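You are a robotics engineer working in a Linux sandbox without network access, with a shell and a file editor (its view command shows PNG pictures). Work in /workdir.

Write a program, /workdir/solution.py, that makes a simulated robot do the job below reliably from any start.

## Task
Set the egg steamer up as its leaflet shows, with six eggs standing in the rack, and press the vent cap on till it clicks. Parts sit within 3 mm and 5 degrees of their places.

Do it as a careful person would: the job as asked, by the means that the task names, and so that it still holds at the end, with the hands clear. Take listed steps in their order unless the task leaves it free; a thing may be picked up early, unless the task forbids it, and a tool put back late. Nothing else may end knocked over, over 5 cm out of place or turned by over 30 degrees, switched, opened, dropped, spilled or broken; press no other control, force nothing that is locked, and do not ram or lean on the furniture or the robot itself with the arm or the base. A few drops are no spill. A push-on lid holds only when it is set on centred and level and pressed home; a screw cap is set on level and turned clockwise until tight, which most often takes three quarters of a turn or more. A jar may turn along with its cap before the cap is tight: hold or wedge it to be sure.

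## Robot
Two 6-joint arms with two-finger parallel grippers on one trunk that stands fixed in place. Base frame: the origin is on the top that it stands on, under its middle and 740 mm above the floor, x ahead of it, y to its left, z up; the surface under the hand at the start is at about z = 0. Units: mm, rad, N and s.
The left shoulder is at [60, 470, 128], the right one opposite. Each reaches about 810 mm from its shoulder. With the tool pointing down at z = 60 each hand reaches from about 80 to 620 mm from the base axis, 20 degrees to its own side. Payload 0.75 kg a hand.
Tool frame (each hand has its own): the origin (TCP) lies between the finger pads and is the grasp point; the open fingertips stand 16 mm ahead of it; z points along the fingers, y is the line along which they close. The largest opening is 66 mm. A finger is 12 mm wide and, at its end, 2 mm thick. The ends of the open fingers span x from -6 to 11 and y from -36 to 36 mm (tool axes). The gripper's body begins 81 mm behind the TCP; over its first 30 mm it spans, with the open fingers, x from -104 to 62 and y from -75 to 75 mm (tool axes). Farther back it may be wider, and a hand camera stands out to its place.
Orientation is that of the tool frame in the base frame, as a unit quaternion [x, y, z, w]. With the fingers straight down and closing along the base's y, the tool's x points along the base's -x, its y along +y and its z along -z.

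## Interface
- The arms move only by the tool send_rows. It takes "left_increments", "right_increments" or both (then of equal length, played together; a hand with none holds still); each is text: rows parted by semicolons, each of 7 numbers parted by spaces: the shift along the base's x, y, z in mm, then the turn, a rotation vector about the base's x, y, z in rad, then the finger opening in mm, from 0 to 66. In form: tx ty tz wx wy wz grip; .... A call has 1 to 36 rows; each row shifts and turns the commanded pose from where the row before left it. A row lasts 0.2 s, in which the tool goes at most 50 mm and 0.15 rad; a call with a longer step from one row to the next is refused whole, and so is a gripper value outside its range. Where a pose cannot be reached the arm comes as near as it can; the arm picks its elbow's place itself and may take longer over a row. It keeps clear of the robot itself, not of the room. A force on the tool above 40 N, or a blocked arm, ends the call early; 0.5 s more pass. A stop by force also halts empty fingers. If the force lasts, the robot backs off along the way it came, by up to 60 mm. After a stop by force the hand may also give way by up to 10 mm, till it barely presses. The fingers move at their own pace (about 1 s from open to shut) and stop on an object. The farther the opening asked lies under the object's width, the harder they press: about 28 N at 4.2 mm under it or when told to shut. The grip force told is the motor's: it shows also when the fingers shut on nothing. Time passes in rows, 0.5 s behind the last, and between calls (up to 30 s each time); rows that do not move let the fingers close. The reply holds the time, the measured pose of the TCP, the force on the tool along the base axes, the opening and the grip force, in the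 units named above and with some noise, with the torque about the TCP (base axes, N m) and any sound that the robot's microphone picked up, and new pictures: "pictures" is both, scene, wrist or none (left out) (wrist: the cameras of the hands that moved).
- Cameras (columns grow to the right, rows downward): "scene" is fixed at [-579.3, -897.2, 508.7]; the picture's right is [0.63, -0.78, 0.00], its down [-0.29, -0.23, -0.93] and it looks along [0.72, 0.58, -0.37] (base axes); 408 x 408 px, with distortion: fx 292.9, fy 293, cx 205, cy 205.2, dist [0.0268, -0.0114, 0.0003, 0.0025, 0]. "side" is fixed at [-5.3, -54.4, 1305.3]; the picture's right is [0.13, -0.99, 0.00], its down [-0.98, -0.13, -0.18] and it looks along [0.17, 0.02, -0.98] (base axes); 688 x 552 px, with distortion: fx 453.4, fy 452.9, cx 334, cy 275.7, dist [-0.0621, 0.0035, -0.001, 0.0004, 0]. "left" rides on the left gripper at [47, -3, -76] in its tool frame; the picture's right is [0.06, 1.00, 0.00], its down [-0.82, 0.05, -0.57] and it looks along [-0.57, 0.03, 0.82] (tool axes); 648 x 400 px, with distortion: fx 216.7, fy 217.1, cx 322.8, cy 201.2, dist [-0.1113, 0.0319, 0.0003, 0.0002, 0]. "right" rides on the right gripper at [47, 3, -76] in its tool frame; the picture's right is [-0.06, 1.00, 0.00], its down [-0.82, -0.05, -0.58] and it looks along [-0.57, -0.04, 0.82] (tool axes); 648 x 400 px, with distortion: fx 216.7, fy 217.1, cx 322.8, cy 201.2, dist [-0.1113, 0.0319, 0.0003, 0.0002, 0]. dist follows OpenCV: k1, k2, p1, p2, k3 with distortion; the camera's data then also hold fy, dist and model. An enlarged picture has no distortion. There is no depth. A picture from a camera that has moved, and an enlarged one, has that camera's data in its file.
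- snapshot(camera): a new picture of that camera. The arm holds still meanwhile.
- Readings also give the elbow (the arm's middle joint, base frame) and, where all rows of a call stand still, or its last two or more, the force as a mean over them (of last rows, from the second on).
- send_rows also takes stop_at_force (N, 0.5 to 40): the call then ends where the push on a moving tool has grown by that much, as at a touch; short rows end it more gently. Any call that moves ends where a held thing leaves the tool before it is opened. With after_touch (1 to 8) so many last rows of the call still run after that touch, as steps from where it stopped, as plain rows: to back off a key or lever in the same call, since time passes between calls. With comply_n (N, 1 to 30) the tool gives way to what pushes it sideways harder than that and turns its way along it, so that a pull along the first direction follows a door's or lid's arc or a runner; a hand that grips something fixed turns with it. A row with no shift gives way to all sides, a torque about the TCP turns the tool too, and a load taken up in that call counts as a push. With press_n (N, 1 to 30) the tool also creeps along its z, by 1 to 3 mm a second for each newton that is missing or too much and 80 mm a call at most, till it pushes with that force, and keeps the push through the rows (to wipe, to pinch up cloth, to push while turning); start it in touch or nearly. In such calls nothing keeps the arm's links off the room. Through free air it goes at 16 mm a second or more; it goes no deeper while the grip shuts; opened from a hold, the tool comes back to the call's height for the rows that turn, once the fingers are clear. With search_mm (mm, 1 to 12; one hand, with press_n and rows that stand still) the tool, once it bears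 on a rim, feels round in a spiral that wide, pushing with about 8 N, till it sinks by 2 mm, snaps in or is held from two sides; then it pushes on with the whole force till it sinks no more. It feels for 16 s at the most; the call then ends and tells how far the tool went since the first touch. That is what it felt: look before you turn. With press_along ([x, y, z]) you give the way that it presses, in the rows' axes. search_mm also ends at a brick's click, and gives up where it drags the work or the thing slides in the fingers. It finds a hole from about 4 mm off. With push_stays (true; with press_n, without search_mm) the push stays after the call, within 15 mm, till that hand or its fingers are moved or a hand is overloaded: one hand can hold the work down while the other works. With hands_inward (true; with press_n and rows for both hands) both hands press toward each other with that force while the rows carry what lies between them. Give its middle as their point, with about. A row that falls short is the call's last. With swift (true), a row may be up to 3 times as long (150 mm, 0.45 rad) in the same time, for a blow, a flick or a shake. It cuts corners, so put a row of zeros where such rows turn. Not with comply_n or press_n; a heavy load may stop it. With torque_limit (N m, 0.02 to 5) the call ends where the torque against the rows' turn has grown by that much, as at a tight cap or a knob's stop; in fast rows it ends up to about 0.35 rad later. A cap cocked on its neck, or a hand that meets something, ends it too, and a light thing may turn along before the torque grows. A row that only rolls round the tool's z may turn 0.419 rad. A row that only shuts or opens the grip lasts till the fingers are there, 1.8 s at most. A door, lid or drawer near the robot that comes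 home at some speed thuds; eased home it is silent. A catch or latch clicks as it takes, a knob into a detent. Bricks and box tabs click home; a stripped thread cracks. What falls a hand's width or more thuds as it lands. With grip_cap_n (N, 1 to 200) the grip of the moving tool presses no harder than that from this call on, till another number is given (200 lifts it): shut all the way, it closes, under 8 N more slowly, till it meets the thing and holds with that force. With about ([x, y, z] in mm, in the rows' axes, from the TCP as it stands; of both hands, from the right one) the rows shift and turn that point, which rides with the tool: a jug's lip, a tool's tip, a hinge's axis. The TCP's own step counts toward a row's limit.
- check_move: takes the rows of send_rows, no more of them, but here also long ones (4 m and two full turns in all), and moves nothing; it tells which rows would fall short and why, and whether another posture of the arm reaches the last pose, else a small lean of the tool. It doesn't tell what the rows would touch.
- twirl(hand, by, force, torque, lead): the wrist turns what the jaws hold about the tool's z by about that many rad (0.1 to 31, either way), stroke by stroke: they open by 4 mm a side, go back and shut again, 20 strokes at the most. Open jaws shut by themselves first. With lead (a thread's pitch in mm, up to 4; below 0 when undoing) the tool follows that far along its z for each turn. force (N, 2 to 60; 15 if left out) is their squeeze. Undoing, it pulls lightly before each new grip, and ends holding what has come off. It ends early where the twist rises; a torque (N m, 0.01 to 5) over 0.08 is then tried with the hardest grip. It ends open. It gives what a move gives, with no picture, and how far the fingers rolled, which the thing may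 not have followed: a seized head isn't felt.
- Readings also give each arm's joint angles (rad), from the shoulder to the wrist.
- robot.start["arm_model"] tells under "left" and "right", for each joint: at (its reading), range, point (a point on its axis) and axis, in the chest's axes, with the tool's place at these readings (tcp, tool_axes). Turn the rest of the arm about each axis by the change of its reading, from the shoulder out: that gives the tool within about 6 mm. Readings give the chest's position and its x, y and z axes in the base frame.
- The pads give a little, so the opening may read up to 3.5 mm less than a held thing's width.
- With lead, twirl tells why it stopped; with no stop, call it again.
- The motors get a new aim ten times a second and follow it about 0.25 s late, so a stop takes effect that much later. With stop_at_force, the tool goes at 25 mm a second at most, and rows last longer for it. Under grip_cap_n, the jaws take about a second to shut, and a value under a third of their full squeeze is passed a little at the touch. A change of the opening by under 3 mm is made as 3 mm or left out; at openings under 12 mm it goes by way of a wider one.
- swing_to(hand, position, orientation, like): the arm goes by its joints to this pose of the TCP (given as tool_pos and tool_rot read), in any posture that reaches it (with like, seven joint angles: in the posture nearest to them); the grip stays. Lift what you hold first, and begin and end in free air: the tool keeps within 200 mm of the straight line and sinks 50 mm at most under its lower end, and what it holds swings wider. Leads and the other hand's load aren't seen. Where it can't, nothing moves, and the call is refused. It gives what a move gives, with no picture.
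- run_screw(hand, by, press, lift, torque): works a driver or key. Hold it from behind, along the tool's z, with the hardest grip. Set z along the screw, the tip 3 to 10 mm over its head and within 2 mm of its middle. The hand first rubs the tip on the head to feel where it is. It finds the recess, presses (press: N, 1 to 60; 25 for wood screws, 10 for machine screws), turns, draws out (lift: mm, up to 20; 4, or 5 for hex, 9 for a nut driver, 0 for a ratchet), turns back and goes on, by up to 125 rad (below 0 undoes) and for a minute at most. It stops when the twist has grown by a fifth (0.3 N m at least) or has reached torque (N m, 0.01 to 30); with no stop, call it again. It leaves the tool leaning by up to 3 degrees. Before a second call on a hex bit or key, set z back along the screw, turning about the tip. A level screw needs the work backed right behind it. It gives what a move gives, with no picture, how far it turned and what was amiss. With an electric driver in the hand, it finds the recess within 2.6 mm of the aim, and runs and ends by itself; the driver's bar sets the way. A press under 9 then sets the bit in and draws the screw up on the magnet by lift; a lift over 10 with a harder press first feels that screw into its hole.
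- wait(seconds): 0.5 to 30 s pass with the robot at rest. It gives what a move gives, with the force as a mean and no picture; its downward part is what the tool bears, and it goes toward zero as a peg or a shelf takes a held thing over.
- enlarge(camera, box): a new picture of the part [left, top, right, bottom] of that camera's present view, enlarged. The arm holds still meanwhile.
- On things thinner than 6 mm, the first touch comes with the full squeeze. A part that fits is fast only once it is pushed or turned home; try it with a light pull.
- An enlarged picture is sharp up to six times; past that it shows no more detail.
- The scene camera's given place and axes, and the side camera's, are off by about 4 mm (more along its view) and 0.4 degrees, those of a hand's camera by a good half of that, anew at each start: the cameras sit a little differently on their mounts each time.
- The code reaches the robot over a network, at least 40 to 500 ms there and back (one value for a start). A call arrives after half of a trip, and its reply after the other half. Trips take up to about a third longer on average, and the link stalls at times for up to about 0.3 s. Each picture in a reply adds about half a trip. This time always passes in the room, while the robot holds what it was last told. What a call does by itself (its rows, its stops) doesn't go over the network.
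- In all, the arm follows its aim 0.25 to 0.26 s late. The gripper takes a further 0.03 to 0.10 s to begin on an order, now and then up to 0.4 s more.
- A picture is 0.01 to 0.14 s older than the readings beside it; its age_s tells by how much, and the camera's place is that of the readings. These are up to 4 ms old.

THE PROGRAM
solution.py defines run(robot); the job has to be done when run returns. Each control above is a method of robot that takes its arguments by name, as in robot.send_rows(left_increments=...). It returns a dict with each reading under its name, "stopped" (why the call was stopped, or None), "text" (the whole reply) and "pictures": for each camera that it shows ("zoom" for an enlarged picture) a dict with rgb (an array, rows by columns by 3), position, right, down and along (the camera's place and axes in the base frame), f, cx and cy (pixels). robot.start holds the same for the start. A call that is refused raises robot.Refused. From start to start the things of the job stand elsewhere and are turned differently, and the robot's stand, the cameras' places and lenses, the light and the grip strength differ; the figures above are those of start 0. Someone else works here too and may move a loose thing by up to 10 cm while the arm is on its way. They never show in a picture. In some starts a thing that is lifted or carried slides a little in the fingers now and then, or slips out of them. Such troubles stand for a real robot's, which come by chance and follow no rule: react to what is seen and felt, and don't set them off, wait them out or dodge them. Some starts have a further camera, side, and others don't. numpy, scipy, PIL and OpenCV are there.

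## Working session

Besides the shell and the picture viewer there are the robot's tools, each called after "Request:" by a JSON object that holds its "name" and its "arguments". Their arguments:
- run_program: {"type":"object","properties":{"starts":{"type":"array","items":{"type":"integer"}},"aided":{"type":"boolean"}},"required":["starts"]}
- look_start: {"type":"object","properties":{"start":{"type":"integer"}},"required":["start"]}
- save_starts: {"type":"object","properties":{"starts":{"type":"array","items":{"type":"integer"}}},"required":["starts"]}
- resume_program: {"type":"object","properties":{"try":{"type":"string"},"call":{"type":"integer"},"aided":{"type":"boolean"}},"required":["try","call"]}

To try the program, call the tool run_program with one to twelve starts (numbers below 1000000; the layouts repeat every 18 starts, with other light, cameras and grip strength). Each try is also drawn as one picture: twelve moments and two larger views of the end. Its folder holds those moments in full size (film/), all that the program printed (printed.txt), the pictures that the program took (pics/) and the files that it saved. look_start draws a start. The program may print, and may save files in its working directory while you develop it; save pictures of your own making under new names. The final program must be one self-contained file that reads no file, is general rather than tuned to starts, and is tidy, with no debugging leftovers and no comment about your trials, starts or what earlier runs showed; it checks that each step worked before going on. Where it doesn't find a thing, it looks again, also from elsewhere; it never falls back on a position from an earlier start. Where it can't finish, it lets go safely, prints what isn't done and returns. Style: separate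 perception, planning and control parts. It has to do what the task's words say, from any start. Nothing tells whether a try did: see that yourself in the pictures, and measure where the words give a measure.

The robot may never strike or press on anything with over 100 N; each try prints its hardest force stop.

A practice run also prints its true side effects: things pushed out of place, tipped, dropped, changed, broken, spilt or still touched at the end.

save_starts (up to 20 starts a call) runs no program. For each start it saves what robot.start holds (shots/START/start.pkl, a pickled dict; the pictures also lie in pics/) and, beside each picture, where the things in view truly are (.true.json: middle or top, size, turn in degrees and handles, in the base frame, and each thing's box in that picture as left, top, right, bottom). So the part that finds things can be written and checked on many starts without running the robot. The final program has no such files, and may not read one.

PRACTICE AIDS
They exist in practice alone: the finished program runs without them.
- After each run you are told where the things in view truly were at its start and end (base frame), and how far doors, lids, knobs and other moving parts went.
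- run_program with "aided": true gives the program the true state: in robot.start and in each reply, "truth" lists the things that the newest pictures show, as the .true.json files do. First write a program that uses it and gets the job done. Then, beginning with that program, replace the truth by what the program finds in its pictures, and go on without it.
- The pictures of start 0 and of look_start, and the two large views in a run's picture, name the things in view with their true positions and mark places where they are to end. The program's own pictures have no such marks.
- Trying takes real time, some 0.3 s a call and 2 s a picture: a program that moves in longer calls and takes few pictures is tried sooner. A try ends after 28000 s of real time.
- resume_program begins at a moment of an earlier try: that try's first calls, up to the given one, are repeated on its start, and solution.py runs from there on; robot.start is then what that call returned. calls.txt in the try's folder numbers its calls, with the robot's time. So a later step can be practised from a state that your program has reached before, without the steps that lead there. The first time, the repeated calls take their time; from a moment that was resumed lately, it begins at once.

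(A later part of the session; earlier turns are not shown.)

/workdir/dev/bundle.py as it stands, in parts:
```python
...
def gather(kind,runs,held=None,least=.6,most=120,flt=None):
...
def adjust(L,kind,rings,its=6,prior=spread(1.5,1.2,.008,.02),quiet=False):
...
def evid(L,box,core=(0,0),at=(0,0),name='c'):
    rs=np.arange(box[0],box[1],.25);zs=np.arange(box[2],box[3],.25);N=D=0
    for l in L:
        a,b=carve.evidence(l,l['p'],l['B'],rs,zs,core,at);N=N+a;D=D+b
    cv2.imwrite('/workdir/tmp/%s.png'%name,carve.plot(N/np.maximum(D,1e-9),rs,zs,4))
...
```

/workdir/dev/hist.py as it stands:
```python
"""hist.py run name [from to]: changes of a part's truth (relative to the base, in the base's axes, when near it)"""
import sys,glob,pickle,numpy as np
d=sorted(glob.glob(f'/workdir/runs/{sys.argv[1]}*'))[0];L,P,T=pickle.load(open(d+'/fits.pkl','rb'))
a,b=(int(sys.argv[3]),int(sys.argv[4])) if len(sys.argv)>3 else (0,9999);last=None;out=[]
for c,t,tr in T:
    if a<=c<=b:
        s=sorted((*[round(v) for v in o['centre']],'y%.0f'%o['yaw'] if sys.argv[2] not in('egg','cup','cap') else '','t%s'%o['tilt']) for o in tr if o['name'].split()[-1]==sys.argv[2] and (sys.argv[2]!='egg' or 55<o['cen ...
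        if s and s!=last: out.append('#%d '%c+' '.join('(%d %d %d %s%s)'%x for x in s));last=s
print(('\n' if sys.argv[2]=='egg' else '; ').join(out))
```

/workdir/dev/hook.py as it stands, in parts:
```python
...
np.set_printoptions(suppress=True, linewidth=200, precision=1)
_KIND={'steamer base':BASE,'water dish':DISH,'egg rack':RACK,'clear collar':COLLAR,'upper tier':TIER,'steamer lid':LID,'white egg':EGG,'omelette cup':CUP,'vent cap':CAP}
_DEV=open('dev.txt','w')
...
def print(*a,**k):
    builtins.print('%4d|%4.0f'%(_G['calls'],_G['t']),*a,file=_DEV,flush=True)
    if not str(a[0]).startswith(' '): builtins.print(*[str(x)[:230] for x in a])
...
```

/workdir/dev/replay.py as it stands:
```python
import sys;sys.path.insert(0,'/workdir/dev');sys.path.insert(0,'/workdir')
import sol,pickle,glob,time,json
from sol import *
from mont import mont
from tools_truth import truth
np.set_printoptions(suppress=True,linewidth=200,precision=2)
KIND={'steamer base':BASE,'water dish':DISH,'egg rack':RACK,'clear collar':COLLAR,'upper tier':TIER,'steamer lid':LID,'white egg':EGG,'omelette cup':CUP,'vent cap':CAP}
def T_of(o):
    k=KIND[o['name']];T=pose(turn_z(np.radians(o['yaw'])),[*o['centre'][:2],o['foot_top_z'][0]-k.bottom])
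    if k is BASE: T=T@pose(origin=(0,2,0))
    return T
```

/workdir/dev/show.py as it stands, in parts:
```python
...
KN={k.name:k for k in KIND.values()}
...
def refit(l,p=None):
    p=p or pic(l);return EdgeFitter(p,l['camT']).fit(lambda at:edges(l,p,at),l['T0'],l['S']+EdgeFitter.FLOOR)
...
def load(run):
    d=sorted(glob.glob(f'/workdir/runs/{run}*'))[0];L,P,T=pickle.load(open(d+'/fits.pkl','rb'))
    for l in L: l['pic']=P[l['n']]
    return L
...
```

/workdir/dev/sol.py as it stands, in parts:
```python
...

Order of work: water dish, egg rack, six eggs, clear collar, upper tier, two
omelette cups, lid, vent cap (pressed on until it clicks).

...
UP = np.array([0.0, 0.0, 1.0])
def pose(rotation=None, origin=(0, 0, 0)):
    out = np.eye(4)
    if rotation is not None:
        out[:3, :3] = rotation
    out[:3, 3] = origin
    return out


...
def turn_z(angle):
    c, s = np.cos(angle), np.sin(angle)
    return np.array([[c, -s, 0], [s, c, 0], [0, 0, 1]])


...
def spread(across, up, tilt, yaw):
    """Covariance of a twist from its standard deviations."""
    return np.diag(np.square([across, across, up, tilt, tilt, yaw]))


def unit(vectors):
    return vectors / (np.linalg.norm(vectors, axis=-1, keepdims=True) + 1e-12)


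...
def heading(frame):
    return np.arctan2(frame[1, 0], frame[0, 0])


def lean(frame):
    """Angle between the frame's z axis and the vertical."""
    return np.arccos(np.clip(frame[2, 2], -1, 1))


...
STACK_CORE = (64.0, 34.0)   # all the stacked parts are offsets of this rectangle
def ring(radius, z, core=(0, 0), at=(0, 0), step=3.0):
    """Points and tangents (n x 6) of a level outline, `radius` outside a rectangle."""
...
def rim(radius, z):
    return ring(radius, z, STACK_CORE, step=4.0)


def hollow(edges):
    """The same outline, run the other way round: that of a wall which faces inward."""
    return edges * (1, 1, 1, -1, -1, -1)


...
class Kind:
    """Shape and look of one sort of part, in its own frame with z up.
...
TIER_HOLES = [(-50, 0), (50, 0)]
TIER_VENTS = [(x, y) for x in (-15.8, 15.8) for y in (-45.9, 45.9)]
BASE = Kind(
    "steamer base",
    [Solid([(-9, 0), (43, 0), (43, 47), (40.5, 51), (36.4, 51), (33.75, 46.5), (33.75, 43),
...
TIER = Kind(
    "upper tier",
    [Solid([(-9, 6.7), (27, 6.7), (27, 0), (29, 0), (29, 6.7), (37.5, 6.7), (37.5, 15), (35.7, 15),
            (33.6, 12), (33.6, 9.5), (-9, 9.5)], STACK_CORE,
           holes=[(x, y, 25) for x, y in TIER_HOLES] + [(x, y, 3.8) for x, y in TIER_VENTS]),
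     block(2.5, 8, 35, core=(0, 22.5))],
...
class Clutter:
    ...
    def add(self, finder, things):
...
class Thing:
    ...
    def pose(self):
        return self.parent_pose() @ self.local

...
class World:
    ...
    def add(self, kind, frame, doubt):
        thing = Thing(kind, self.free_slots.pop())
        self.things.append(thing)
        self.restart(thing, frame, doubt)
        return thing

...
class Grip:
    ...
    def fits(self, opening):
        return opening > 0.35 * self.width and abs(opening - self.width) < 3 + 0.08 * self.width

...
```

```bash
cd /workdir && dev/lg 027_start7 19 70 "dish|settle|fingers|PLAN" | grep -v wide | cut -c1-140 | head -40; python - <<'EOF'
import pickle,numpy as np
np.set_printoptions(suppress=True,precision=2,linewidth=200)
M=pickle.load(open('runs/027_start7/moves.pkl','rb'))
for m in M:
    if 26<m['call']<92 and m['n']>2: print(m['call'],m['n'],m['q'],'way',m['way'][:3].round())
EOF
```

```text
 19 PLAN dish [269 175 0] left cost 15.4 tilt 0.24 
 21 #21 left dish sc 0.72 wk 0.68 seen 0.77 [0.2 0.1 -0.2] [0 0 -0.2]
 21 -> dish | err [0.7 0 -0.5] lean 0 tt 0 ye 0.0
 23 -> dish | err [-0.5 0.6 -0.5] lean 0 tt 0 ye 0.0
 23 #23 left dish sc 0.70 wk 0.63 seen 1.00 [0.4 -0.2 -0.1] [0 -0.1 0.1]
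 23 -> dish | err [-0.5 0.2 -0.5] lean 0 tt 0 ye 0.1
 25 #25 left dish sc 0.72 wk 0.67 seen 0.63 [0.3 0.5 0.3] [0 0 0]
 25 -> dish | err [-2.2 0.2 -0.7] lean 0 tt 0 ye 0.1
 27 #27 left dish sc 0.83 wk 0.78 seen 0.83 [-0.3 -0.2 0] [0 0.2 0.2]
 27 -> dish | err [-1.9 0.1 -0.7] lean 0 tt 0 ye 0.3
 28 fingers (14,) 13.8 0.0
 30 #30 left dish sc 0.89 wk 0.77 seen 0.55 [-0.1 0 -0.2] [0 0 -0.1]
 30 -> dish | err [-2 0.1 -0.7] lean 0 tt 0 ye 0.3
 31 settle 1.2/1.5 calls 1 [0.1 0.7 -1.1] [0.2 0.1 -0.1] F [1.9, -0.9, 3.3]
 32 fingers (0, 200) 1.4 27.7
 34 #34 left dish held sc 0.90 wk 0.68 seen 0.33 [-0.1 0.7 -0.5] [0 -0.2 -0.3]
 34 -> dish | err [-1.8 0.7 -1] lean 0 tt 0 ye -0.1
 34 Trying again, as the dish cannot be set down as it is held.
 36 #36 left dish held sc 0.45 wk 0.21 seen 0.33 [-0.1 0.3 -1.2] [0.9 0.4 0]
 36 -> dish | err [-3.1 -1 0] lean 1 tt 1 ye -0.2
 38 #38 left dish held sc 0.75 wk 0.58 seen 0.34 [-0.3 0.1 -0.3] [0.1 -0.2 0.1]
 38 -> dish | err [-2.6 -1.3 -0.2] lean 0 tt 1 ye -0.2
 39 settle 0.5/1.3 calls 1 [-0.1 -0.3 -0.1] [0.3 0 -0.1] F [1.3, 1.8, 2.4]
 40 #40 left dish held sc 0.78 wk 0.62 seen 0.34 [-0.1 0 -0.1] [0 -0.1 0]
 40 -> dish | err [-3.2 -1.4 -1.2] lean 0 tt 0 ye -0.0
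 41 fingers (13,) 12.5 0.0
 42 PLAN dish [100 700 0] left cost 16.2 tilt 0.28 
 44 #44 left dish sc 0.71 wk 0.62 seen 0.87 [-1.7 2.2 2.7] [-0.5 0 -0.1]
 44 -> dish | err [-3.5 0.6 0.2] lean 1 tt 0 ye -0.2
 45 fingers (14,) 14.2 0.0
 47 #47 left dish sc 0.66 wk 0.46 seen 0.62 [-1.2 -0.3 -0.8] [0.1 0 0]
 47 -> dish | err [-4.5 0.3 0] lean 1 tt 0 ye -0.2
 48 settle 1.2/1.5 calls 1 [0.2 -0.6 0.4] [0 0.1 -0.2] F [0.3, 1.9, 3.8]
 49 fingers (0, 200) 1.4 27.9
 51 #51 left dish held sc 0.63 wk 0.59 seen 0.37 [1.4 -1 -3.5] [1.1 0.2 0.1]
 51 -> dish | err [-2.8 -3.5 -1.7] lean 0 tt 1 ye 0.2
 51 Trying again, as the dish cannot be set down as it is held.
 53 #53 left dish held sc 0.62 wk 0.57 seen 0.37 [0.1 -0.1 -0.5] [0.1 0.2 -0.1]
 53 -> dish | err [-3.4 -3.3 -1.9] lean 0 tt 1 ye -0.4
 55 #55 left dish held sc 0.71 wk 0.62 seen 0.37 [0.1 0 -0.1] [0.1 -0.1 0]
29 4 [-0.76  0.57  1.53 -0.16  1.21 -2.25] way [-21.  -0. -76.]
35 7 [ 1.46  0.23  1.82 -0.01  1.33 -1.64] way [-225.  574.   36.]
37 3 [ 1.46  0.33  1.88 -0.03  1.18 -1.62] way [ -0.   3. -47.]
42 3 [ 1.46  0.28  1.84 -0.02  1.28 -1.63] way [ 0.  0. 45.]
43 7 [ 1.59  0.26  1.73 -0.13  1.39 -1.5 ] way [-14.  20.  39.]
46 4 [ 1.55  0.33  1.89 -0.15  1.16 -1.49] way [ 12. -18. -67.]
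52 7 [ 1.56  0.24  1.82 -0.15  1.35 -1.5 ] way [ 1.  1. 36.]
54 3 [ 1.57  0.33  1.88 -0.16  1.19 -1.47] way [ -0.   2. -49.]
62 3 [ 1.56  0.27  1.85 -0.16  1.28 -1.5 ] way [ 0.  0. 45.]
63 7 [ 1.59  0.26  1.72 -0.13  1.4  -1.49] way [-13.  20.  39.]
66 4 [ 1.55  0.33  1.91 -0.15  1.13 -1.49] way [ 13. -19. -73.]
73 7 [-1.18  1.08  0.3  -0.28  1.75 -2.54] way [ 134. -828.   73.]
75 3 [-1.17  1.06  0.53 -0.27  1.56 -2.47] way [  1.   0. -57.]
```

```bash
cd /workdir && python dev/hist.py 027_start0 rack 95 145; dev/lg 027_start0 101 141 "PLAN|settle|misfit|-> egg|-> rack|fingers" | cut -c1-110 | head -50
```

```text
#97 (216 -226 61 y75t0); #101 (216 -226 60 y75t0); #137 (215 -227 60 y76t0); #141 (214 -227 60 y76t0)
 101 -> rack | err [3.2 -1.7 0.3] lean 0 tt 0 ye -1.0
 101 -> rack | err [3.2 -1.7 0.3] lean 0 tt 0 ye -1.0
 101 PLAN egg [206 74 26] right cost 4.4 tilt 0.00 
 103 -> egg | err [6.1 -1.9 0.1] lean 0 tt 0 ye 0.0
 104 fingers (60,) 60.0 0.0
 106 -> egg | err [6.2 -1.5 0] lean 0 tt 0 ye 0.0
 107 settle 1.2/1.5 calls 1 [-0.6 0 0.7] [0 0 -0.2] F [0.6, 2.2, 3.7]
 108 fingers (0, 12) 41.2 11.8
 110 -> egg | err [7 -1.6 0.4] lean 0 tt 0 ye 0.0
 112 -> egg | err [3.6 -0.9 -0.1] lean 1 tt 0 ye 0.0
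 112 -> rack | err [3.1 -1.7 0.4] lean 0 tt 0 ye -1.0
 114 -> egg | err [3.3 -1.2 0.4] lean 0 tt 1 ye 0.0
 114 -> rack | err [3.1 -1.8 0.5] lean 0 tt 0 ye -1.0
 115 settle 0.5/1.3 calls 1 [0 -0.2 0.9] [-0.1 -0.3 -0.3] F [0.4, 0.6, 3.0]
 116 -> egg | err [3.2 -1 -0.5] lean 0 tt 1 ye 0.0
 116 -> rack | err [3 -1.8 0.6] lean 0 tt 0 ye -1.0
 116 misfit egg [0.2 1] [0 0.2 1.9]
 117 fingers (51,) 51.2 0.0
 120 -> rack | err [3.1 -1.7 0.6] lean 0 tt 0 ye -1.0
 120 -> egg | err [3.2 -1 0.5] lean 1 tt 1 ye 0.0
 120 PLAN egg [136 110 26] right cost 5.2 tilt 0.00 
 122 -> egg | err [6.7 -1 0.4] lean 0 tt 0 ye 0.0
 123 fingers (60,) 60.0 0.1
 125 -> egg | err [6.7 -0.9 0.2] lean 0 tt 0 ye 0.0
 126 settle 1.2/1.5 calls 1 [0.1 0.4 0.5] [-0.1 0 0.1] F [-0.4, 2.8, 3.2]
 127 fingers (0, 12) 40.8 11.1
 129 -> egg | err [7.2 -0.5 0] lean 0 tt 1 ye 0.0
 131 -> egg | err [3.6 -1.7 -0.1] lean 1 tt 1 ye 0.0
 131 -> rack | err [3.1 -1.7 0.6] lean 0 tt 0 ye -1.0
 133 -> egg | err [2.7 -1.9 -0.1] lean 0 tt 1 ye 0.0
 133 -> rack | err [3.1 -1.7 0.6] lean 0 tt 0 ye -1.0
 136 settle 0.5/1.3 calls 3 [-0.3 0.1 0.7] [0 0.1 0.1] F [0.4, 0.4, 5.9]
 137 -> egg | err [2.7 -1.7 -0.6] lean 0 tt 1 ye 0.0
 137 -> rack | err [3.6 -0.8 0.6] lean 0 tt 0 ye -1.7
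 137 misfit egg [0.6 0.8] [-0.4 -0.4 1.7]
 138 fingers (51,) 50.4 0.0
 141 -> rack | err [2.4 -1.8 0.6] lean 0 tt 0 ye -0.7
 141 -> egg | err [2.2 -2.3 -0.6] lean 0 tt 2 ye 0.0
 141 -> egg | err [2.3 -1.8 0.6] lean 0 tt 1 ye 0.0
```

```bash
cd /workdir && python dev/hist.py 027_start10 rack 73 200; dev/lg 027_start10 170 198 "PLAN|settle|misfit|held|-> rack|fingers" | grep -v wide| cut -c1-110 | head -50;  python dev/hist.py 027_start7 rack 119 182
```

```text
#73 (243 7 60 y-4t0); #88 (243 8 60 y-4t0); #194 (243 9 60 y-4t0); #198 (243 11 60 y-5t0)
 171 settle 0.5/1.3 calls 4 [0.2 -0.2 0.8] [-0.2 0 0] F [-0.4, -0.6, 4.6]
 172 #172 left egg held sc 0.97 wk 0.90 seen 0.67 [0 -0.1 0] [0.1 0 0]
 172 misfit egg [0.4 0.7] [0.3 -0.3 1.6]
 173 fingers (51,) 51.1 0.1
 176 PLAN egg [98 329 22] left cost 24.6 tilt 0.75 
 179 fingers (60,) 59.8 0.0
 182 settle 1.2/1.5 calls 1 [0.3 -0.4 -0.6] [-0.1 -0.3 0.3] F [0.1, -1.9, 3.6]
 183 fingers (0, 12) 40.9 11.2
 185 #185 left egg held sc 0.85 wk 0.66 seen 0.78 [0.7 -2.7 0.2] [0.1 0 -0.2]
 187 #187 left egg held sc 0.65 wk 0.49 seen 0.78 [-0.1 0 0] [0.1 0.1 0]
 189 #189 left egg held sc 0.73 wk 0.59 seen 0.78 [0.1 0.1 0] [0 0.1 0]
 193 settle 0.5/1.3 calls 4 [-0.6 -0.2 0.2] [-0.1 0.1 -0.1] F [0.2, 2.6, 3.7]
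 194 #194 left egg held sc 0.71 wk 0.56 seen 0.59 [0.1 0 0.1] [0 0.1 0]
 194 misfit egg [0.6 0.4] [-0.6 0 1.4]
 195 fingers (51,) 50.8 0.0
#119 (175 -60 60 y-104t0); #176 (175 -59 60 y-103t0)
```

```bash
cd /workdir && cat > dev/final.py <<'EOF'
"""final.py run-prefix...: last truth of each part relative to the base (base axes)"""
import sys,glob,pickle,numpy as np
for pre in sys.argv[1:]:
  for d in sorted(glob.glob(f'/workdir/runs/{pre}*')):
    try: L,P,T=pickle.load(open(d+'/fits.pkl','rb'))
    except Exception: continue
    last={};eggs=[]
    for c,t,tr in T:
        by={}
        for o in tr: by.setdefault(o['name'],[]).append(o)
        for k,v in by.items():
            if k=='white egg':
                v=[o for o in v if 55<o['centre'][2]<70]
                if len(v)>=len(last.get(k,[])): last[k]=v
            else: last[k]=v
    b=last['steamer base'][0];a=np.radians(b['yaw']);R=np.array([[np.cos(a),np.sin(a)],[-np.sin(a),np.cos(a)]])
    rel=lambda o:R@(np.array(o['centre'][:2])-b['centre'][:2])-(0,2)
    s=d.split('/')[-1]+' eggs '+' '.join('%d/t%d'%(o['centre'][2],o['tilt']) for o in last.get('white egg',[]))
    for k in ('water dish','egg rack','clear collar','upper tier','steamer lid','vent cap'):
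        if k in last: o=last[k][0];s+=' | %s %.0f,%.0f,%d t%d'%(k.split()[1],*rel(o),o['centre'][2],o['tilt'])
    s+=' | cups '+' '.join('%d t%d'%(o['centre'][2],o['tilt']) for o in last.get('omelette cup',[]))
    print(s.replace('-0,','0,'))
EOF
python dev/final.py 024 025 027; python dev/show.py 027_start0 133 137 141 277 >/dev/null 2>&1; python dev/show.py 027_start10 277 299
```

```text
024_start10 eggs 61/t0 61/t0 61/t0 61/t0 61/t0 61/t0 | dish 0,1,31 t0 | rack 1,5,60 t0 | collar 1,4,77 t4 | tier -283,351,18 t0 | lid -213,60,32 t0 | cap 9,438,8 t0 | cups 13 t0 13 t0
024_start3 eggs 61/t0 61/t0 63/t0 61/t0 62/t1 62/t1 | dish 0,0,31 t0 | rack 0,-1,60 t0 | collar 1,-1,73 t0 | tier 1,-1,114 t0 | lid 2,-1,139 t0 | cap 2,-1,169 t0 | cups 113 t0 113 t0
025_start10 eggs 63/t0 62/t0 56/t80 63/t0 61/t0 62/t4 | dish 0,1,31 t0 | rack -1,0,60 t0 | collar 49,223,30 t0 | tier -282,352,18 t0 | lid -212,61,32 t0 | cap 10,439,8 t0 | cups 13 t0 13 t0
025_start5 eggs 61/t0 62/t0 63/t0 62/t0 61/t0 61/t0 | dish -1,0,31 t0 | rack 0,1,60 t0 | collar 0,1,73 t0 | tier 1,1,114 t0 | lid 0,1,139 t0 | cap 0,1,169 t0 | cups 113 t0 113 t0
027_start0 eggs 63/t2 63/t2 62/t1 61/t0 63/t0 63/t2 | dish -1,0,31 t0 | rack 0,1,60 t0 | collar -1,0,73 t0 | tier -1,0,114 t0 | lid -2,1,139 t0 | cap -2,1,169 t0 | cups 113 t0 113 t0
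027_start10 eggs 63/t1 61/t0 62/t5 63/t0 61/t0 62/t1 | dish 1,-1,31 t0 | rack 0,0,60 t0 | collar 0,1,73 t0 | tier 0,1,114 t0 | lid 0,1,139 t0 | cap 0,1,169 t0 | cups 113 t0 113 t0
027_start13 eggs 63/t0 63/t5 63/t0 62/t0 61/t0 | dish -2,0,31 t0 | rack -1,-1,60 t0 | collar 37,-240,30 t0 | tier 248,-257,18 t0 | lid 232,16,32 t0 | cap 162,-402,8 t0 | cups 13 t0 13 t0
027_start7 eggs 61/t0 63/t0 61/t0 62/t1 61/t0 62/t3 | dish -1,1,31 t0 | rack 0,1,60 t0 | collar 0,1,73 t0 | tier 1,1,114 t0 | lid 2,2,139 t0 | cap 2,2,169 t0 | cups 113 t0 113 t0
```

View /workdir/tmp/m0.png

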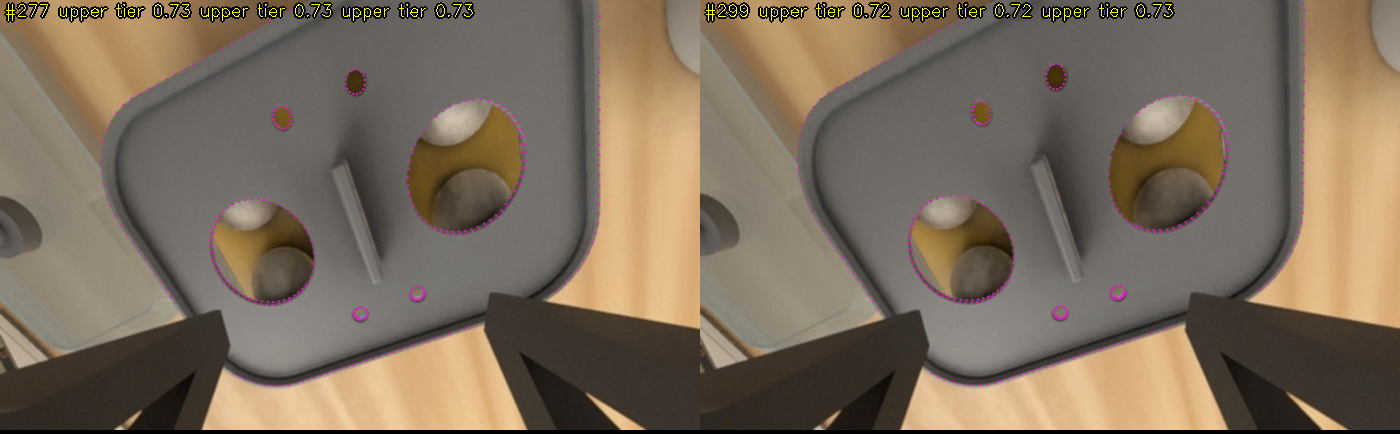

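```bash
cd /workdir && cat dev/bundle.py | head -70; cat dev/show.py | head -40
```

```text
"""bundle adjustment of ring edges of one kind over logged wrist pictures"""
import sys;sys.path.insert(0,'/workdir/dev')
from show import *
import carve
def gather(kind,runs,held=None,least=.6,most=120,flt=None):
    out=[]
    for run in runs:
        seen=set()
        for l in sorted(load(run),key=lambda l:-(l['score'] or 0)):
            if l['kind']==kind and l['T'] is not None and l['score']>least and l['cam'] in('left','right') and l['known'] and (held is None or l['held']==held) and l['seen']>.3:
                key=(l['n'],*np.round(l['T'][:2,3]/30))
                if key in seen or (flt and not flt(l)): continue
                seen.add(key);l['run']=run;out.append(l)
    rng=np.random.default_rng(0);out=[out[i] for i in rng.permutation(len(out))[:most]]
    for l in out: l['p']=pic(l);l['p'].edges;l['B']=l['T'].copy()
    return out
def build(r):
    step=r.get('step',3 if r.get('core') else max(.8,min(3,r['r']/12)));E=[];S=[]
    for at in r.get('at',[(0,0)]):
        e=ring(r['r'],r['z'],r.get('core',(0,0)),np.array(at)+np.sign(at)*np.array([r.get('dx',0),r.get('dy',0)]),step);E.append(e);S.append(np.tile(np.sign(at),(len(e),1)))
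    return np.vstack(E),np.vstack(S)
def facing(E,idx,rings,eye):
    f=np.array([r.get('foot',0) for r in rings])[idx];return (f==0)|(f*(np.cross(E[:,3:],UP)*unit(eye-E[:,:3])).sum(1)>.1)
def adjust(L,kind,rings,its=6,prior=spread(1.5,1.2,.008,.02),quiet=False):
    names=[(i,k) for i,r in enumerate(rings) for k in r.get('free',())];n=len(names)
    for it in range(its):
        H=np.eye(n)/4**2;g=np.zeros(n);stat=np.zeros((len(rings),4));back=[]
        built=[build(r) for r in rings];E=np.vstack([b[0] for b in built]);SG=np.vstack([b[1] for b in built]);idx=np.concatenate([[i]*len(b[0]) for i,b in enumerate(built)])
        for l in L:
            p,T=l['p'],l['B'];fk=Fake(l);ok=fk.in_view(p,apply(T,E[:,:3]),[(kind,T)]+[(KN[k],B) for k,B in l['bodies']])
            ok&=facing(E,idx,rings,apply(inverse(T),l['camT'][:3,3]))
            if ok.sum()<20: back.append(None);continue
            e,ii=E[ok],idx[ok];F=EdgeFitter(p,l['camT']);px,nr,mo,sc=F._image(e,T)
            J=np.einsum('ni,nij->nj',nr,mo);win=(3 if it<2 else 2)*np.maximum(1,.4*sc);off,st=F._nearest_edges(px,nr,win)
            Jl=J[:,:3]@T[:3,:3];G=np.zeros((len(e),n))
            for c,(i,k) in enumerate(names):
                G[:,c]=(ii==i)*dict(r=Jl[:,0]*e[:,4]-Jl[:,1]*e[:,3],z=Jl[:,2],dx=Jl[:,0]*SG[ok,0],dy=Jl[:,1]*SG[ok,1])[k]
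            w=st/(1+(off/(.3*win))**2)/((.3**2+(.25*sc)**2)*max(1,len(e)/20))*np.array([r.get('w',1) for r in rings])[ii]
            P=np.linalg.inv(prior*(25 if l['held'] else 1));A=(J.T*w)@J+P;b=(J.T*w)@off+P@twist_between(T,l['T']);C=(J.T*w)@G;Ai=np.linalg.inv(A)
            H+=(G.T*w)@G-C.T@Ai@C;g+=(G.T*w)@off-C.T@Ai@b;back.append((Ai,b,C))
            m=st*np.exp(-(off/(.55*win))**2)
            for i in range(len(rings)): s=ii==i;stat[i]+=(s.sum(),m[s].sum(),(st*(off/sc)**2)[s].sum(),st[s].sum())
        d=np.linalg.solve(H,g)*(it>0) if n else np.zeros(0)
        for (i,k),v in zip(names,d): rings[i][k]=rings[i].get(k,0)+v
        for l,x in zip(L,back):
            if x: l['B']=nudged(l['B'],x[0]@(x[1]-x[2]@d))
    sd=dict(zip(names,np.sqrt(np.diag(np.linalg.inv(H))))) if n else {}
    if not quiet:
        for i,r in enumerate(rings): print('%-10s'%r.get('name',''),' '.join('%s %.2f%s'%(k,r[k],'(%.2f)'%sd[i,k] if (i,k) in sd else '') for k in('r','z','dx','dy') if k in r),'| n %d match %.2f rms %.2f'%(stat[i,0]/len(L),stat[i,1]/max(stat[i,0],1),np.sqrt(stat[i,2]/max(stat[i,3],1e-9))))
        D=np.array([twist_between(l['T'],l['B']) for l in L]);print(len(L),'pics; pose shift mean',D[:,:3].mean(0),'sd',D[:,:3].std(0),np.degrees(D[:,3:].std(0)))
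def evid(L,box,core=(0,0),at=(0,0),name='c'):
    rs=np.arange(box[0],box[1],.25);zs=np.arange(box[2],box[3],.25);N=D=0
    for l in L:
        a,b=carve.evidence(l,l['p'],l['B'],rs,zs,core,at);N=N+a;D=D+b
    cv2.imwrite('/workdir/tmp/%s.png'%name,carve.plot(N/np.maximum(D,1e-9),rs,zs,4))
def overlay(L,kind,rings,path='/workdir/tmp/m0.png',W=1400):
    ims=[];E=np.vstack([build(r)[0] for r in rings]);idx=np.concatenate([[i]*len(build(r)[0]) for i,r in enumerate(rings)])
    for l in L:
        p,T=l['p'],l['B'];im=cv2.resize((255*(p.rgb/255)**.85).astype(np.uint8),None,fx=2,fy=2,interpolation=cv2.INTER_CUBIC)
        ok=Fake(l).in_view(p,apply(T,E[:,:3]),[(kind,T)]+[(KN[k],B) for k,B in l['bodies']])
        ok&=facing(E,idx,rings,apply(inverse(T),l['camT'][:3,3]))
        for u in p.project(apply(inverse(l['camT'])@T,E[ok,:3])): cv2.circle(im,tuple(int(v) for v in np.round(((u+.5)*2-.5)*16)),20,(0,255,0),-1,cv2.LINE_AA,4)
        ims.append(im)
    mont(ims,path,2,W//2,int(W//2*.62),labels=['%s #%d'%(l['run'],l['n']) for l in L])
RUNS=['016_start10','016_start13','023_start10','023_start3']
"""show.py run n1 n2 ... : overlays of logged fits (red = fitted, blue = prior if -p)"""
import sys,os;sys.path.insert(0,'/workdir/dev')
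from replay import *
KN={k.name:k for k in KIND.values()}
class Fake(World):
    def __init__(s,l):
        s.l=l;s.things=[]
        class A:
            opening=l['opening']
            def camera(a): return l['camT']
            def tool(a): return l['tool']
        s.arms={l['cam']:A()} if l['tool'] is not None else {}
    def camera_pose(s,p): return s.l['camT']
def pic(l):
    d=dict(l['pic']);d['rgb']=cv2.imdecode(d['rgb'],1);return Picture(l['cam'],d)
def edges(l,p,T):
    return Fake(l).visible_outline(p,KN[l['kind']],T,[(KN[k],B) for k,B in l['bodies']])
def refit(l,p=None):
    p=p or pic(l);return EdgeFitter(p,l['camT']).fit(lambda at:edges(l,p,at),l['T0'],l['S']+EdgeFitter.FLOOR)
def draw(im,l,p,T,col,k=2):
    e,_=edges(l,p,T)
    for u in p.project(apply(inverse(l['camT'])@T,e[:,:3])): cv2.circle(im,tuple(int(v) for v in np.round(((u+.5)*k-.5)*16)),20,col,-1,cv2.LINE_AA,4)
def load(run):
    d=sorted(glob.glob(f'/workdir/runs/{run}*'))[0];L,P,T=pickle.load(open(d+'/fits.pkl','rb'))
    for l in L: l['pic']=P[l['n']]
    return L
if __name__=='__main__':
    L=load(sys.argv[1]);ims=[];lab=[]
    for n in [int(a) for a in sys.argv[2:] if a[0]!='-']:
        ls=[l for l in L if l['n']==n];p=pic(ls[0]);im=cv2.resize((255*(p.rgb/255)**.85).astype(np.uint8),None,fx=2,fy=2,interpolation=cv2.INTER_CUBIC);t='#%d '%n
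        for l,c in zip(ls,[(255,0,0),(0,200,0),(255,0,255),(0,200,200)]*9):
            if '-p' in sys.argv: draw(im,l,p,l['T0'],(0,0,255))
            if '-r' in sys.argv:
                f=refit(l,p);l['T']=f and nudged(l['T0'],f.twist);l['score']=f and f.score
            if l['T'] is not None:
                if '-n' not in sys.argv: draw(im,l,p,l['T'],c)
                t+='%s %.2f '%(l['kind'],l['score'])
        ims.append(im);lab.append(t)
    c=2 if len(ims)<=6 else 3
    W=int(os.environ.get('W',1400));mont(ims,'/workdir/tmp/m0.png',c,W//c,int(W//c*.62),labels=lab)
```

```bash
cd /workdir && cat > tmp/t1.py <<'EOF'
import sys;sys.path.insert(0,'/workdir/dev')
from bundle import *
np.set_printoptions(suppress=True,precision=2,linewidth=200)
R=['024_start3','025_start5','027_start0','027_start7','027_start10']
L=gather('upper tier',R,held=False,flt=lambda l:l['seen']>.55 and not any(k in('lid','omelette cup') and np.hypot(*(B[:2,3]-l['T'][:2,3]))<80 for k,B in l['bodies']))
for l in L:
    eye=l['camT'][:3,3]-l['T'][:3,3];n=l['T'][:3,2];d=unit(l['camT'][:3,2]*(1,1,0))
    print(l['run'],l['n'],'z %.1f'%l['T'][2,3],'eye',eye.round(),'sc %.2f'%l['score'],'tilt along view %.2f across %.2f'%(np.degrees(n@d),np.degrees(n@np.cross(UP,d))))
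def rings(): return [dict(name='rim',r=37.5,z=15,core=STACK_CORE,free='rz'),dict(name='holes',r=25.3,z=9.5,at=TIER_HOLES,free=('r','dx')),dict(name='vents',r=3.7,z=9.2,at=TIER_VENTS,free=('r','z','dx','dy')),
 dict(name='hfoot',r=25.05,z=6.5,at=TIER_HOLES,foot=-1,free='z'),dict(name='vfoot',r=3.8,z=6.6,at=TIER_VENTS,foot=-1,free='z')]
for l in L:
    l['T']=pose(turn_z(heading(l['T'])),l['T'][:3,3]);l['B']=l['T'].copy()
adjust(L,TIER,rings(),prior=spread(1.5,1.2,.002,.02))
evid(L,(28,42,2,19),STACK_CORE,name='m0')
EOF
python tmp/t1.py
```

```text
027_start10 277 z 97.4 eye [-13. -34. 201.] sc 0.73 tilt along view 1.01 across -0.05
024_start3 215 z 0.6 eye [-90. -93. 290.] sc 0.82 tilt along view -0.04 across 0.06
027_start0 45 z 0.6 eye [-327.  162.  372.] sc 0.70 tilt along view 0.08 across -0.09
027_start7 262 z 0.1 eye [-253.   57.  297.] sc 0.82 tilt along view 0.19 across -0.02
027_start0 307 z 2.2 eye [-46.   2. 198.] sc 0.75 tilt along view -0.51 across 0.92
024_start3 242 z 2.1 eye [-43.   5. 194.] sc 0.73 tilt along view 0.03 across 0.16
027_start10 280 z 97.6 eye [ -4. -38. 199.] sc 0.74 tilt along view 1.24 across -0.24
027_start0 56 z 0.0 eye [-271.   64.  344.] sc 0.81 tilt along view 0.07 across 0.05
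027_start7 305 z 96.8 eye [-10. -33. 196.] sc 0.71 tilt along view 0.68 across -0.96
027_start7 288 z 1.2 eye [-42.  -2. 197.] sc 0.73 tilt along view -0.10 across 0.09
024_start3 245 z 0.6 eye [-45.   1. 133.] sc 0.79 tilt along view -0.24 across 0.59
027_start10 320 z 97.3 eye [-13. -33. 198.] sc 0.74 tilt along view 1.09 across -0.12
027_start0 58 z -0.3 eye [-174.  195.  303.] sc 0.78 tilt along view 0.06 across 0.01
024_start3 213 z 0.1 eye [-196.   68.  303.] sc 0.83 tilt along view 0.03 across -0.04
025_start5 337 z 96.3 eye [-15. -41. 204.] sc 0.72 tilt along view 0.73 across -1.74
025_start5 317 z 2.1 eye [ -2. -43. 189.] sc 0.72 tilt along view 0.99 across -0.02
027_start7 308 z 97.4 eye [-36.  13. 197.] sc 0.73 tilt along view 0.48 across 0.52
027_start10 261 z 1.6 eye [-15. -35. 131.] sc 0.80 tilt along view 0.31 across 0.61
027_start7 260 z 0.1 eye [-253.  -79.  347.] sc 0.82 tilt along view 0.25 across -0.12
025_start5 320 z 1.6 eye [ -4. -42. 131.] sc 0.79 tilt along view 0.07 across 0.46
027_start10 229 z 2.0 eye [-345.  -16.  338.] sc 0.77 tilt along view 0.09 across 0.22
027_start10 299 z 97.5 eye [-13. -33. 199.] sc 0.73 tilt along view 1.37 across 0.03
027_start0 60 z -0.8 eye [-137.    7.  294.] sc 0.80 tilt along view -0.05 across -0.03
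024_start3 211 z 0.1 eye [-260. -114.  341.] sc 0.83 tilt along view -0.04 across -0.14
027_start7 264 z 0.3 eye [-147.  -98.  288.] sc 0.82 tilt along view 0.01 across 0.04
027_start7 291 z -0.0 eye [-43.  -1. 132.] sc 0.79 tilt along view -0.14 across 0.23
027_start10 302 z 97.4 eye [ -3. -38. 200.] sc 0.74 tilt along view 1.13 across -0.25
025_start5 68 z 0.5 eye [-328.  -24.  341.] sc 0.78 tilt along view 0.04 across -0.02
024_start3 22 z -0.2 eye [-178.  347.  307.] sc 0.67 tilt along view 0.11 across -0.01
027_start10 305 z 97.6 eye [ -3. -37. 129.] sc 0.77 tilt along view 0.28 across -0.58
027_start7 311 z 96.9 eye [-39.  13. 133.] sc 0.80 tilt along view -0.04 across 0.86
027_start0 324 z 97.4 eye [-21. -31. 201.] sc 0.76 tilt along view 0.62 across -1.86
027_start10 283 z 97.0 eye [ -4. -37. 130.] sc 0.76 tilt along view -0.18 across -0.12
027_start0 310 z 1.9 eye [-47.   3. 135.] sc 0.82 tilt along view -0.39 across 0.86
027_start0 51 z -0.2 eye [-239.   25.  373.] sc 0.83 tilt along view 0.05 across 0.00
025_start5 70 z 0.2 eye [-267.  160.  298.] sc 0.80 tilt along view 0.14 across -0.01
027_start10 258 z 2.2 eye [-14. -38. 192.] sc 0.70 tilt along view 1.09 across 0.20
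024_start3 261 z 96.7 eye [-19. -37. 204.] sc 0.72 tilt along view 0.89 across -1.93
027_start0 53 z -0.0 eye [-332. -107.  373.] sc 0.82 tilt along view 0.04 across 0.02
027_start7 326 z 97.1 eye [-11. -33. 198.] sc 0.72 tilt along view 0.82 across -1.21
027_start10 231 z 0.6 eye [-277.  159.  294.] sc 0.78 tilt along view -0.08 across -0.00
027_start0 49 z -0.5 eye [-73. 175. 372.] sc 0.82 tilt along view 0.06 across -0.00
027_start7 23 z 0.3 eye [-197.  365.  304.] sc 0.70 tilt along view -0.12 across 0.03
rim        r 37.40(0.07) z 15.41(0.14) | n 147 match 0.69 rms 0.63
holes      r 25.24(0.04) z 9.50 dx 0.26(0.06) | n 128 match 0.66 rms 0.57
vents      r 3.57(0.03) z 8.92(0.15) dx 0.09(0.04) dy -0.10(0.06) | n 109 match 0.78 rms 0.43
hfoot      r 25.05 z 8.07(0.15) | n 64 match 0.60 rms 0.65
vfoot      r 3.80 z 8.29(0.17) | n 42 match 0.78 rms 0.53
43 pics; pose shift mean [-0.04 -0.   -0.37] sd [0.2  0.11 0.35] [0.02 0.02 0.08]
   r 37.25 z 16.00  0.43
   r 37.50 z 15.25  0.43
   r 35.25 z 17.75  0.36
   r 32.75 z 15.25  0.34
   r 33.25 z 10.75  0.28
   r 33.50 z 9.50  0.28
   r 33.75 z 8.50  0.28
   r 34.25 z 12.00  0.25
   r 37.00 z 6.25  0.23
   r 39.50 z 2.00  0.22
   r 37.25 z 4.00  0.22
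   r 32.25 z 12.00  0.22
   r 36.25 z 11.00  0.21
   r 36.50 z 9.25  0.20
```

View /workdir/tmp/m0.png

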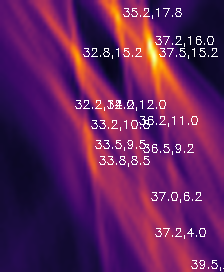

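```bash
cd /workdir && cat > tmp/t2.py <<'EOF'
import sys;sys.path.insert(0,'/workdir/dev')
from bundle import *
np.set_printoptions(suppress=True,precision=2,linewidth=200)
R=['024_start3','025_start5','027_start0','027_start7','027_start10']
L=gather('upper tier',R,held=False,flt=lambda l:l['seen']>.55 and l['camT'][2,3]-l['T'][2,3]<230 and not any(k in('lid','omelette cup') and np.hypot(*(B[:2,3]-l['T'][:2,3]))<80 for k,B in l['bodies']))
def variant(name,edges,feet):
    K=Kind('upper tier',TIER.solids,edges,feet);KN['upper tier']=K;out=[]
    for l in L:
        l['T0']=pose(turn_z(heading(l['T'])),(*l['T'][:2,3],96.3 if l['T'][2,3]>50 else 0));l['S']=spread(2,1.5,.015,.02)
        f=refit(l,l['p']);out.append((f.score,f.twist[2],np.degrees(np.hypot(*f.twist[3:5]))))
    o=np.array(out);print(name,'score %.2f z %.2f sd %.2f tilt mean %.2f max %.2f'%(o[:,0].mean(),o[:,1].mean(),o[:,1].std(),o[:,2].mean(),o[:,2].max()))
H=lambda r,z,dx=0:[ring(r,z,at=(x+np.sign(x)*dx,y)) for x,y in TIER_HOLES];V=lambda r,z:[ring(r,z,at=v) for v in TIER_VENTS];ho=lambda l:[hollow(x) for x in l]
variant('now',[rim(37.5,15)]+H(25.3,9.5)+V(3.7,9.2),ho(H(25.05,6.5)+V(3.8,6.6)))
variant('ba',[rim(37.4,15.4)]+H(25.25,9.5,.25)+V(3.6,8.9),ho(H(25.05,8.1,.25)+V(3.8,8.3)))
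variant('nofeet',[rim(37.5,15)]+H(25.25,9.5)+V(3.6,9.2),[])
variant('nofeet2',[rim(37.4,15.4)]+H(25.25,9.2,.2)+V(3.6,8.9),[])
variant('nofeet+inner',[rim(37.5,15),rim(33.6,9.5)]+H(25.25,9.5)+V(3.6,9.2),[])
variant('fin',[rim(37.5,15),ring(2.5,35,(0,22.5))]+H(25.3,9.5)+V(3.7,9.2),ho(H(25.05,6.5)+V(3.8,6.6)))
variant('rim+vents',[rim(37.5,15)]+V(3.7,9.2),ho(V(3.8,6.6)))
variant('rim+holes',[rim(37.5,15)]+H(25.3,9.5),ho(H(25.05,6.5)))
EOF
python tmp/t2.py; python dev/hist.py 027_start13 egg | tail -8
```

```text
now score 0.73 z 0.94 sd 0.67 tilt mean 0.73 max 1.01
ba score 0.71 z 0.61 sd 0.65 tilt mean 0.63 max 0.97
nofeet score 0.74 z 0.65 sd 0.51 tilt mean 0.72 max 1.05
nofeet2 score 0.75 z 0.67 sd 0.62 tilt mean 0.73 max 1.07
nofeet+inner score 0.69 z 0.61 sd 0.69 tilt mean 0.41 max 0.67
fin score 0.70 z 0.86 sd 0.66 tilt mean 0.73 max 0.97
rim+vents score 0.78 z 0.83 sd 0.75 tilt mean 0.63 max 1.19
rim+holes score 0.74 z 1.13 sd 0.68 tilt mean 0.80 max 1.16
#168 (188 -100 62 t1) (191 -158 63 t0) (247 -97 62 t0)
#181 (188 -100 62 t1) (191 -158 63 t0) (247 -97 62 t0) (555 292 63 t1)
#183 (188 -100 62 t1) (191 -158 63 t0) (247 -97 62 t0)
#201 (188 -100 62 t1) (191 -158 63 t0) (222 24 62 t1) (247 -97 62 t0)
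#203 (188 -100 62 t1) (191 -158 63 t0) (247 -97 62 t0)
#209 (188 -100 62 t0) (191 -158 63 t0) (247 -97 61 t0) (250 -156 63 t5)
#213 (188 -100 62 t0) (191 -158 63 t0) (247 -97 61 t0) (249 -156 63 t5)
#230 (129 -103 63 t0) (188 -100 62 t0) (191 -158 63 t0) (247 -98 61 t0) (250 -156 63 t5)
```

```bash
cd /workdir && cat > tmp/t3.py <<'EOF'
import sys;sys.path.insert(0,'/workdir/dev')
from bundle import *
np.set_printoptions(suppress=True,precision=1,linewidth=200)
R=['025_start10','027_start0','027_start7','027_start10','027_start13']
res={}
for run in R:
    seen=set()
    for l in load(run):
        if l['kind']=='egg' and l['T'] is not None and l['known'] and l['cam']!='side' and l['score']>.7 and lean(l['T'])<.3:
            key=(l['n'],*np.round(l['T'][:2,3]/30))
            if key in seen: continue
            seen.add(key)
            tr=[o for o in l['pic']['truth'] if o['name']=='white egg']
            if not tr: continue
            o=min(tr,key=lambda o:np.hypot(*(np.array(o['centre'][:2])-l['T'][:2,3])))
            if o['tilt']<2 and len(seen)%3: continue
            l['T0']=pose(origin=l['T'][:3,3]);l['S']=spread(1,1,.08,.001);f=refit(l)
            if not f: continue
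            C=np.linalg.inv(f.weight+np.linalg.inv(l['S']))
            cls='held' if l['held'] else 'rack' if 55<l['T'][2,3]<65 else 'table'
            res.setdefault((cls,o['tilt']),[]).append((np.degrees(np.hypot(*f.twist[3:5])),np.degrees(np.sqrt(C[3,3]+C[4,4]))))
for k in sorted(res):
    a=np.array(res[k]);print(k,len(a),'est pct 10/50/90',np.percentile(a[:,0],[10,50,90]),'sd %.1f'%a[:,1].mean())
EOF
python tmp/t3.py
```

```text
('held', 0) 20 est pct 10/50/90 [0.3 0.7 1.5] sd 2.2
('held', 1) 19 est pct 10/50/90 [0.3 0.8 1.8] sd 2.4
('held', 2) 9 est pct 10/50/90 [0.6 0.8 2.8] sd 2.9
('held', 3) 1 est pct 10/50/90 [3.7 3.7 3.7] sd 2.0
('held', 4) 1 est pct 10/50/90 [2.1 2.1 2.1] sd 2.2
('held', 5) 1 est pct 10/50/90 [2.5 2.5 2.5] sd 2.3
('held', 7) 1 est pct 10/50/90 [9.9 9.9 9.9] sd 2.4
('held', 8) 2 est pct 10/50/90 [3.3 3.4 3.6] sd 3.5
('rack', 0) 18 est pct 10/50/90 [0.4 1.3 4.5] sd 2.9
('rack', 1) 8 est pct 10/50/90 [0.3 1.  2.1] sd 2.7
('rack', 2) 14 est pct 10/50/90 [0.5 1.2 1.8] sd 3.0
('rack', 3) 2 est pct 10/50/90 [1.4 1.5 1.5] sd 4.0
('rack', 4) 2 est pct 10/50/90 [2.2 2.6 3. ] sd 2.4
('rack', 5) 2 est pct 10/50/90 [3.3 3.4 3.6] sd 2.1
('rack', 7) 1 est pct 10/50/90 [5.2 5.2 5.2] sd 2.5
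('table', 0) 17 est pct 10/50/90 [0.3 0.6 0.9] sd 2.4
('table', 76) 2 est pct 10/50/90 [4.1 5.1 6.1] sd 2.2
('table', 99) 9 est pct 10/50/90 [8.4 8.8 9.9] sd 1.9
```

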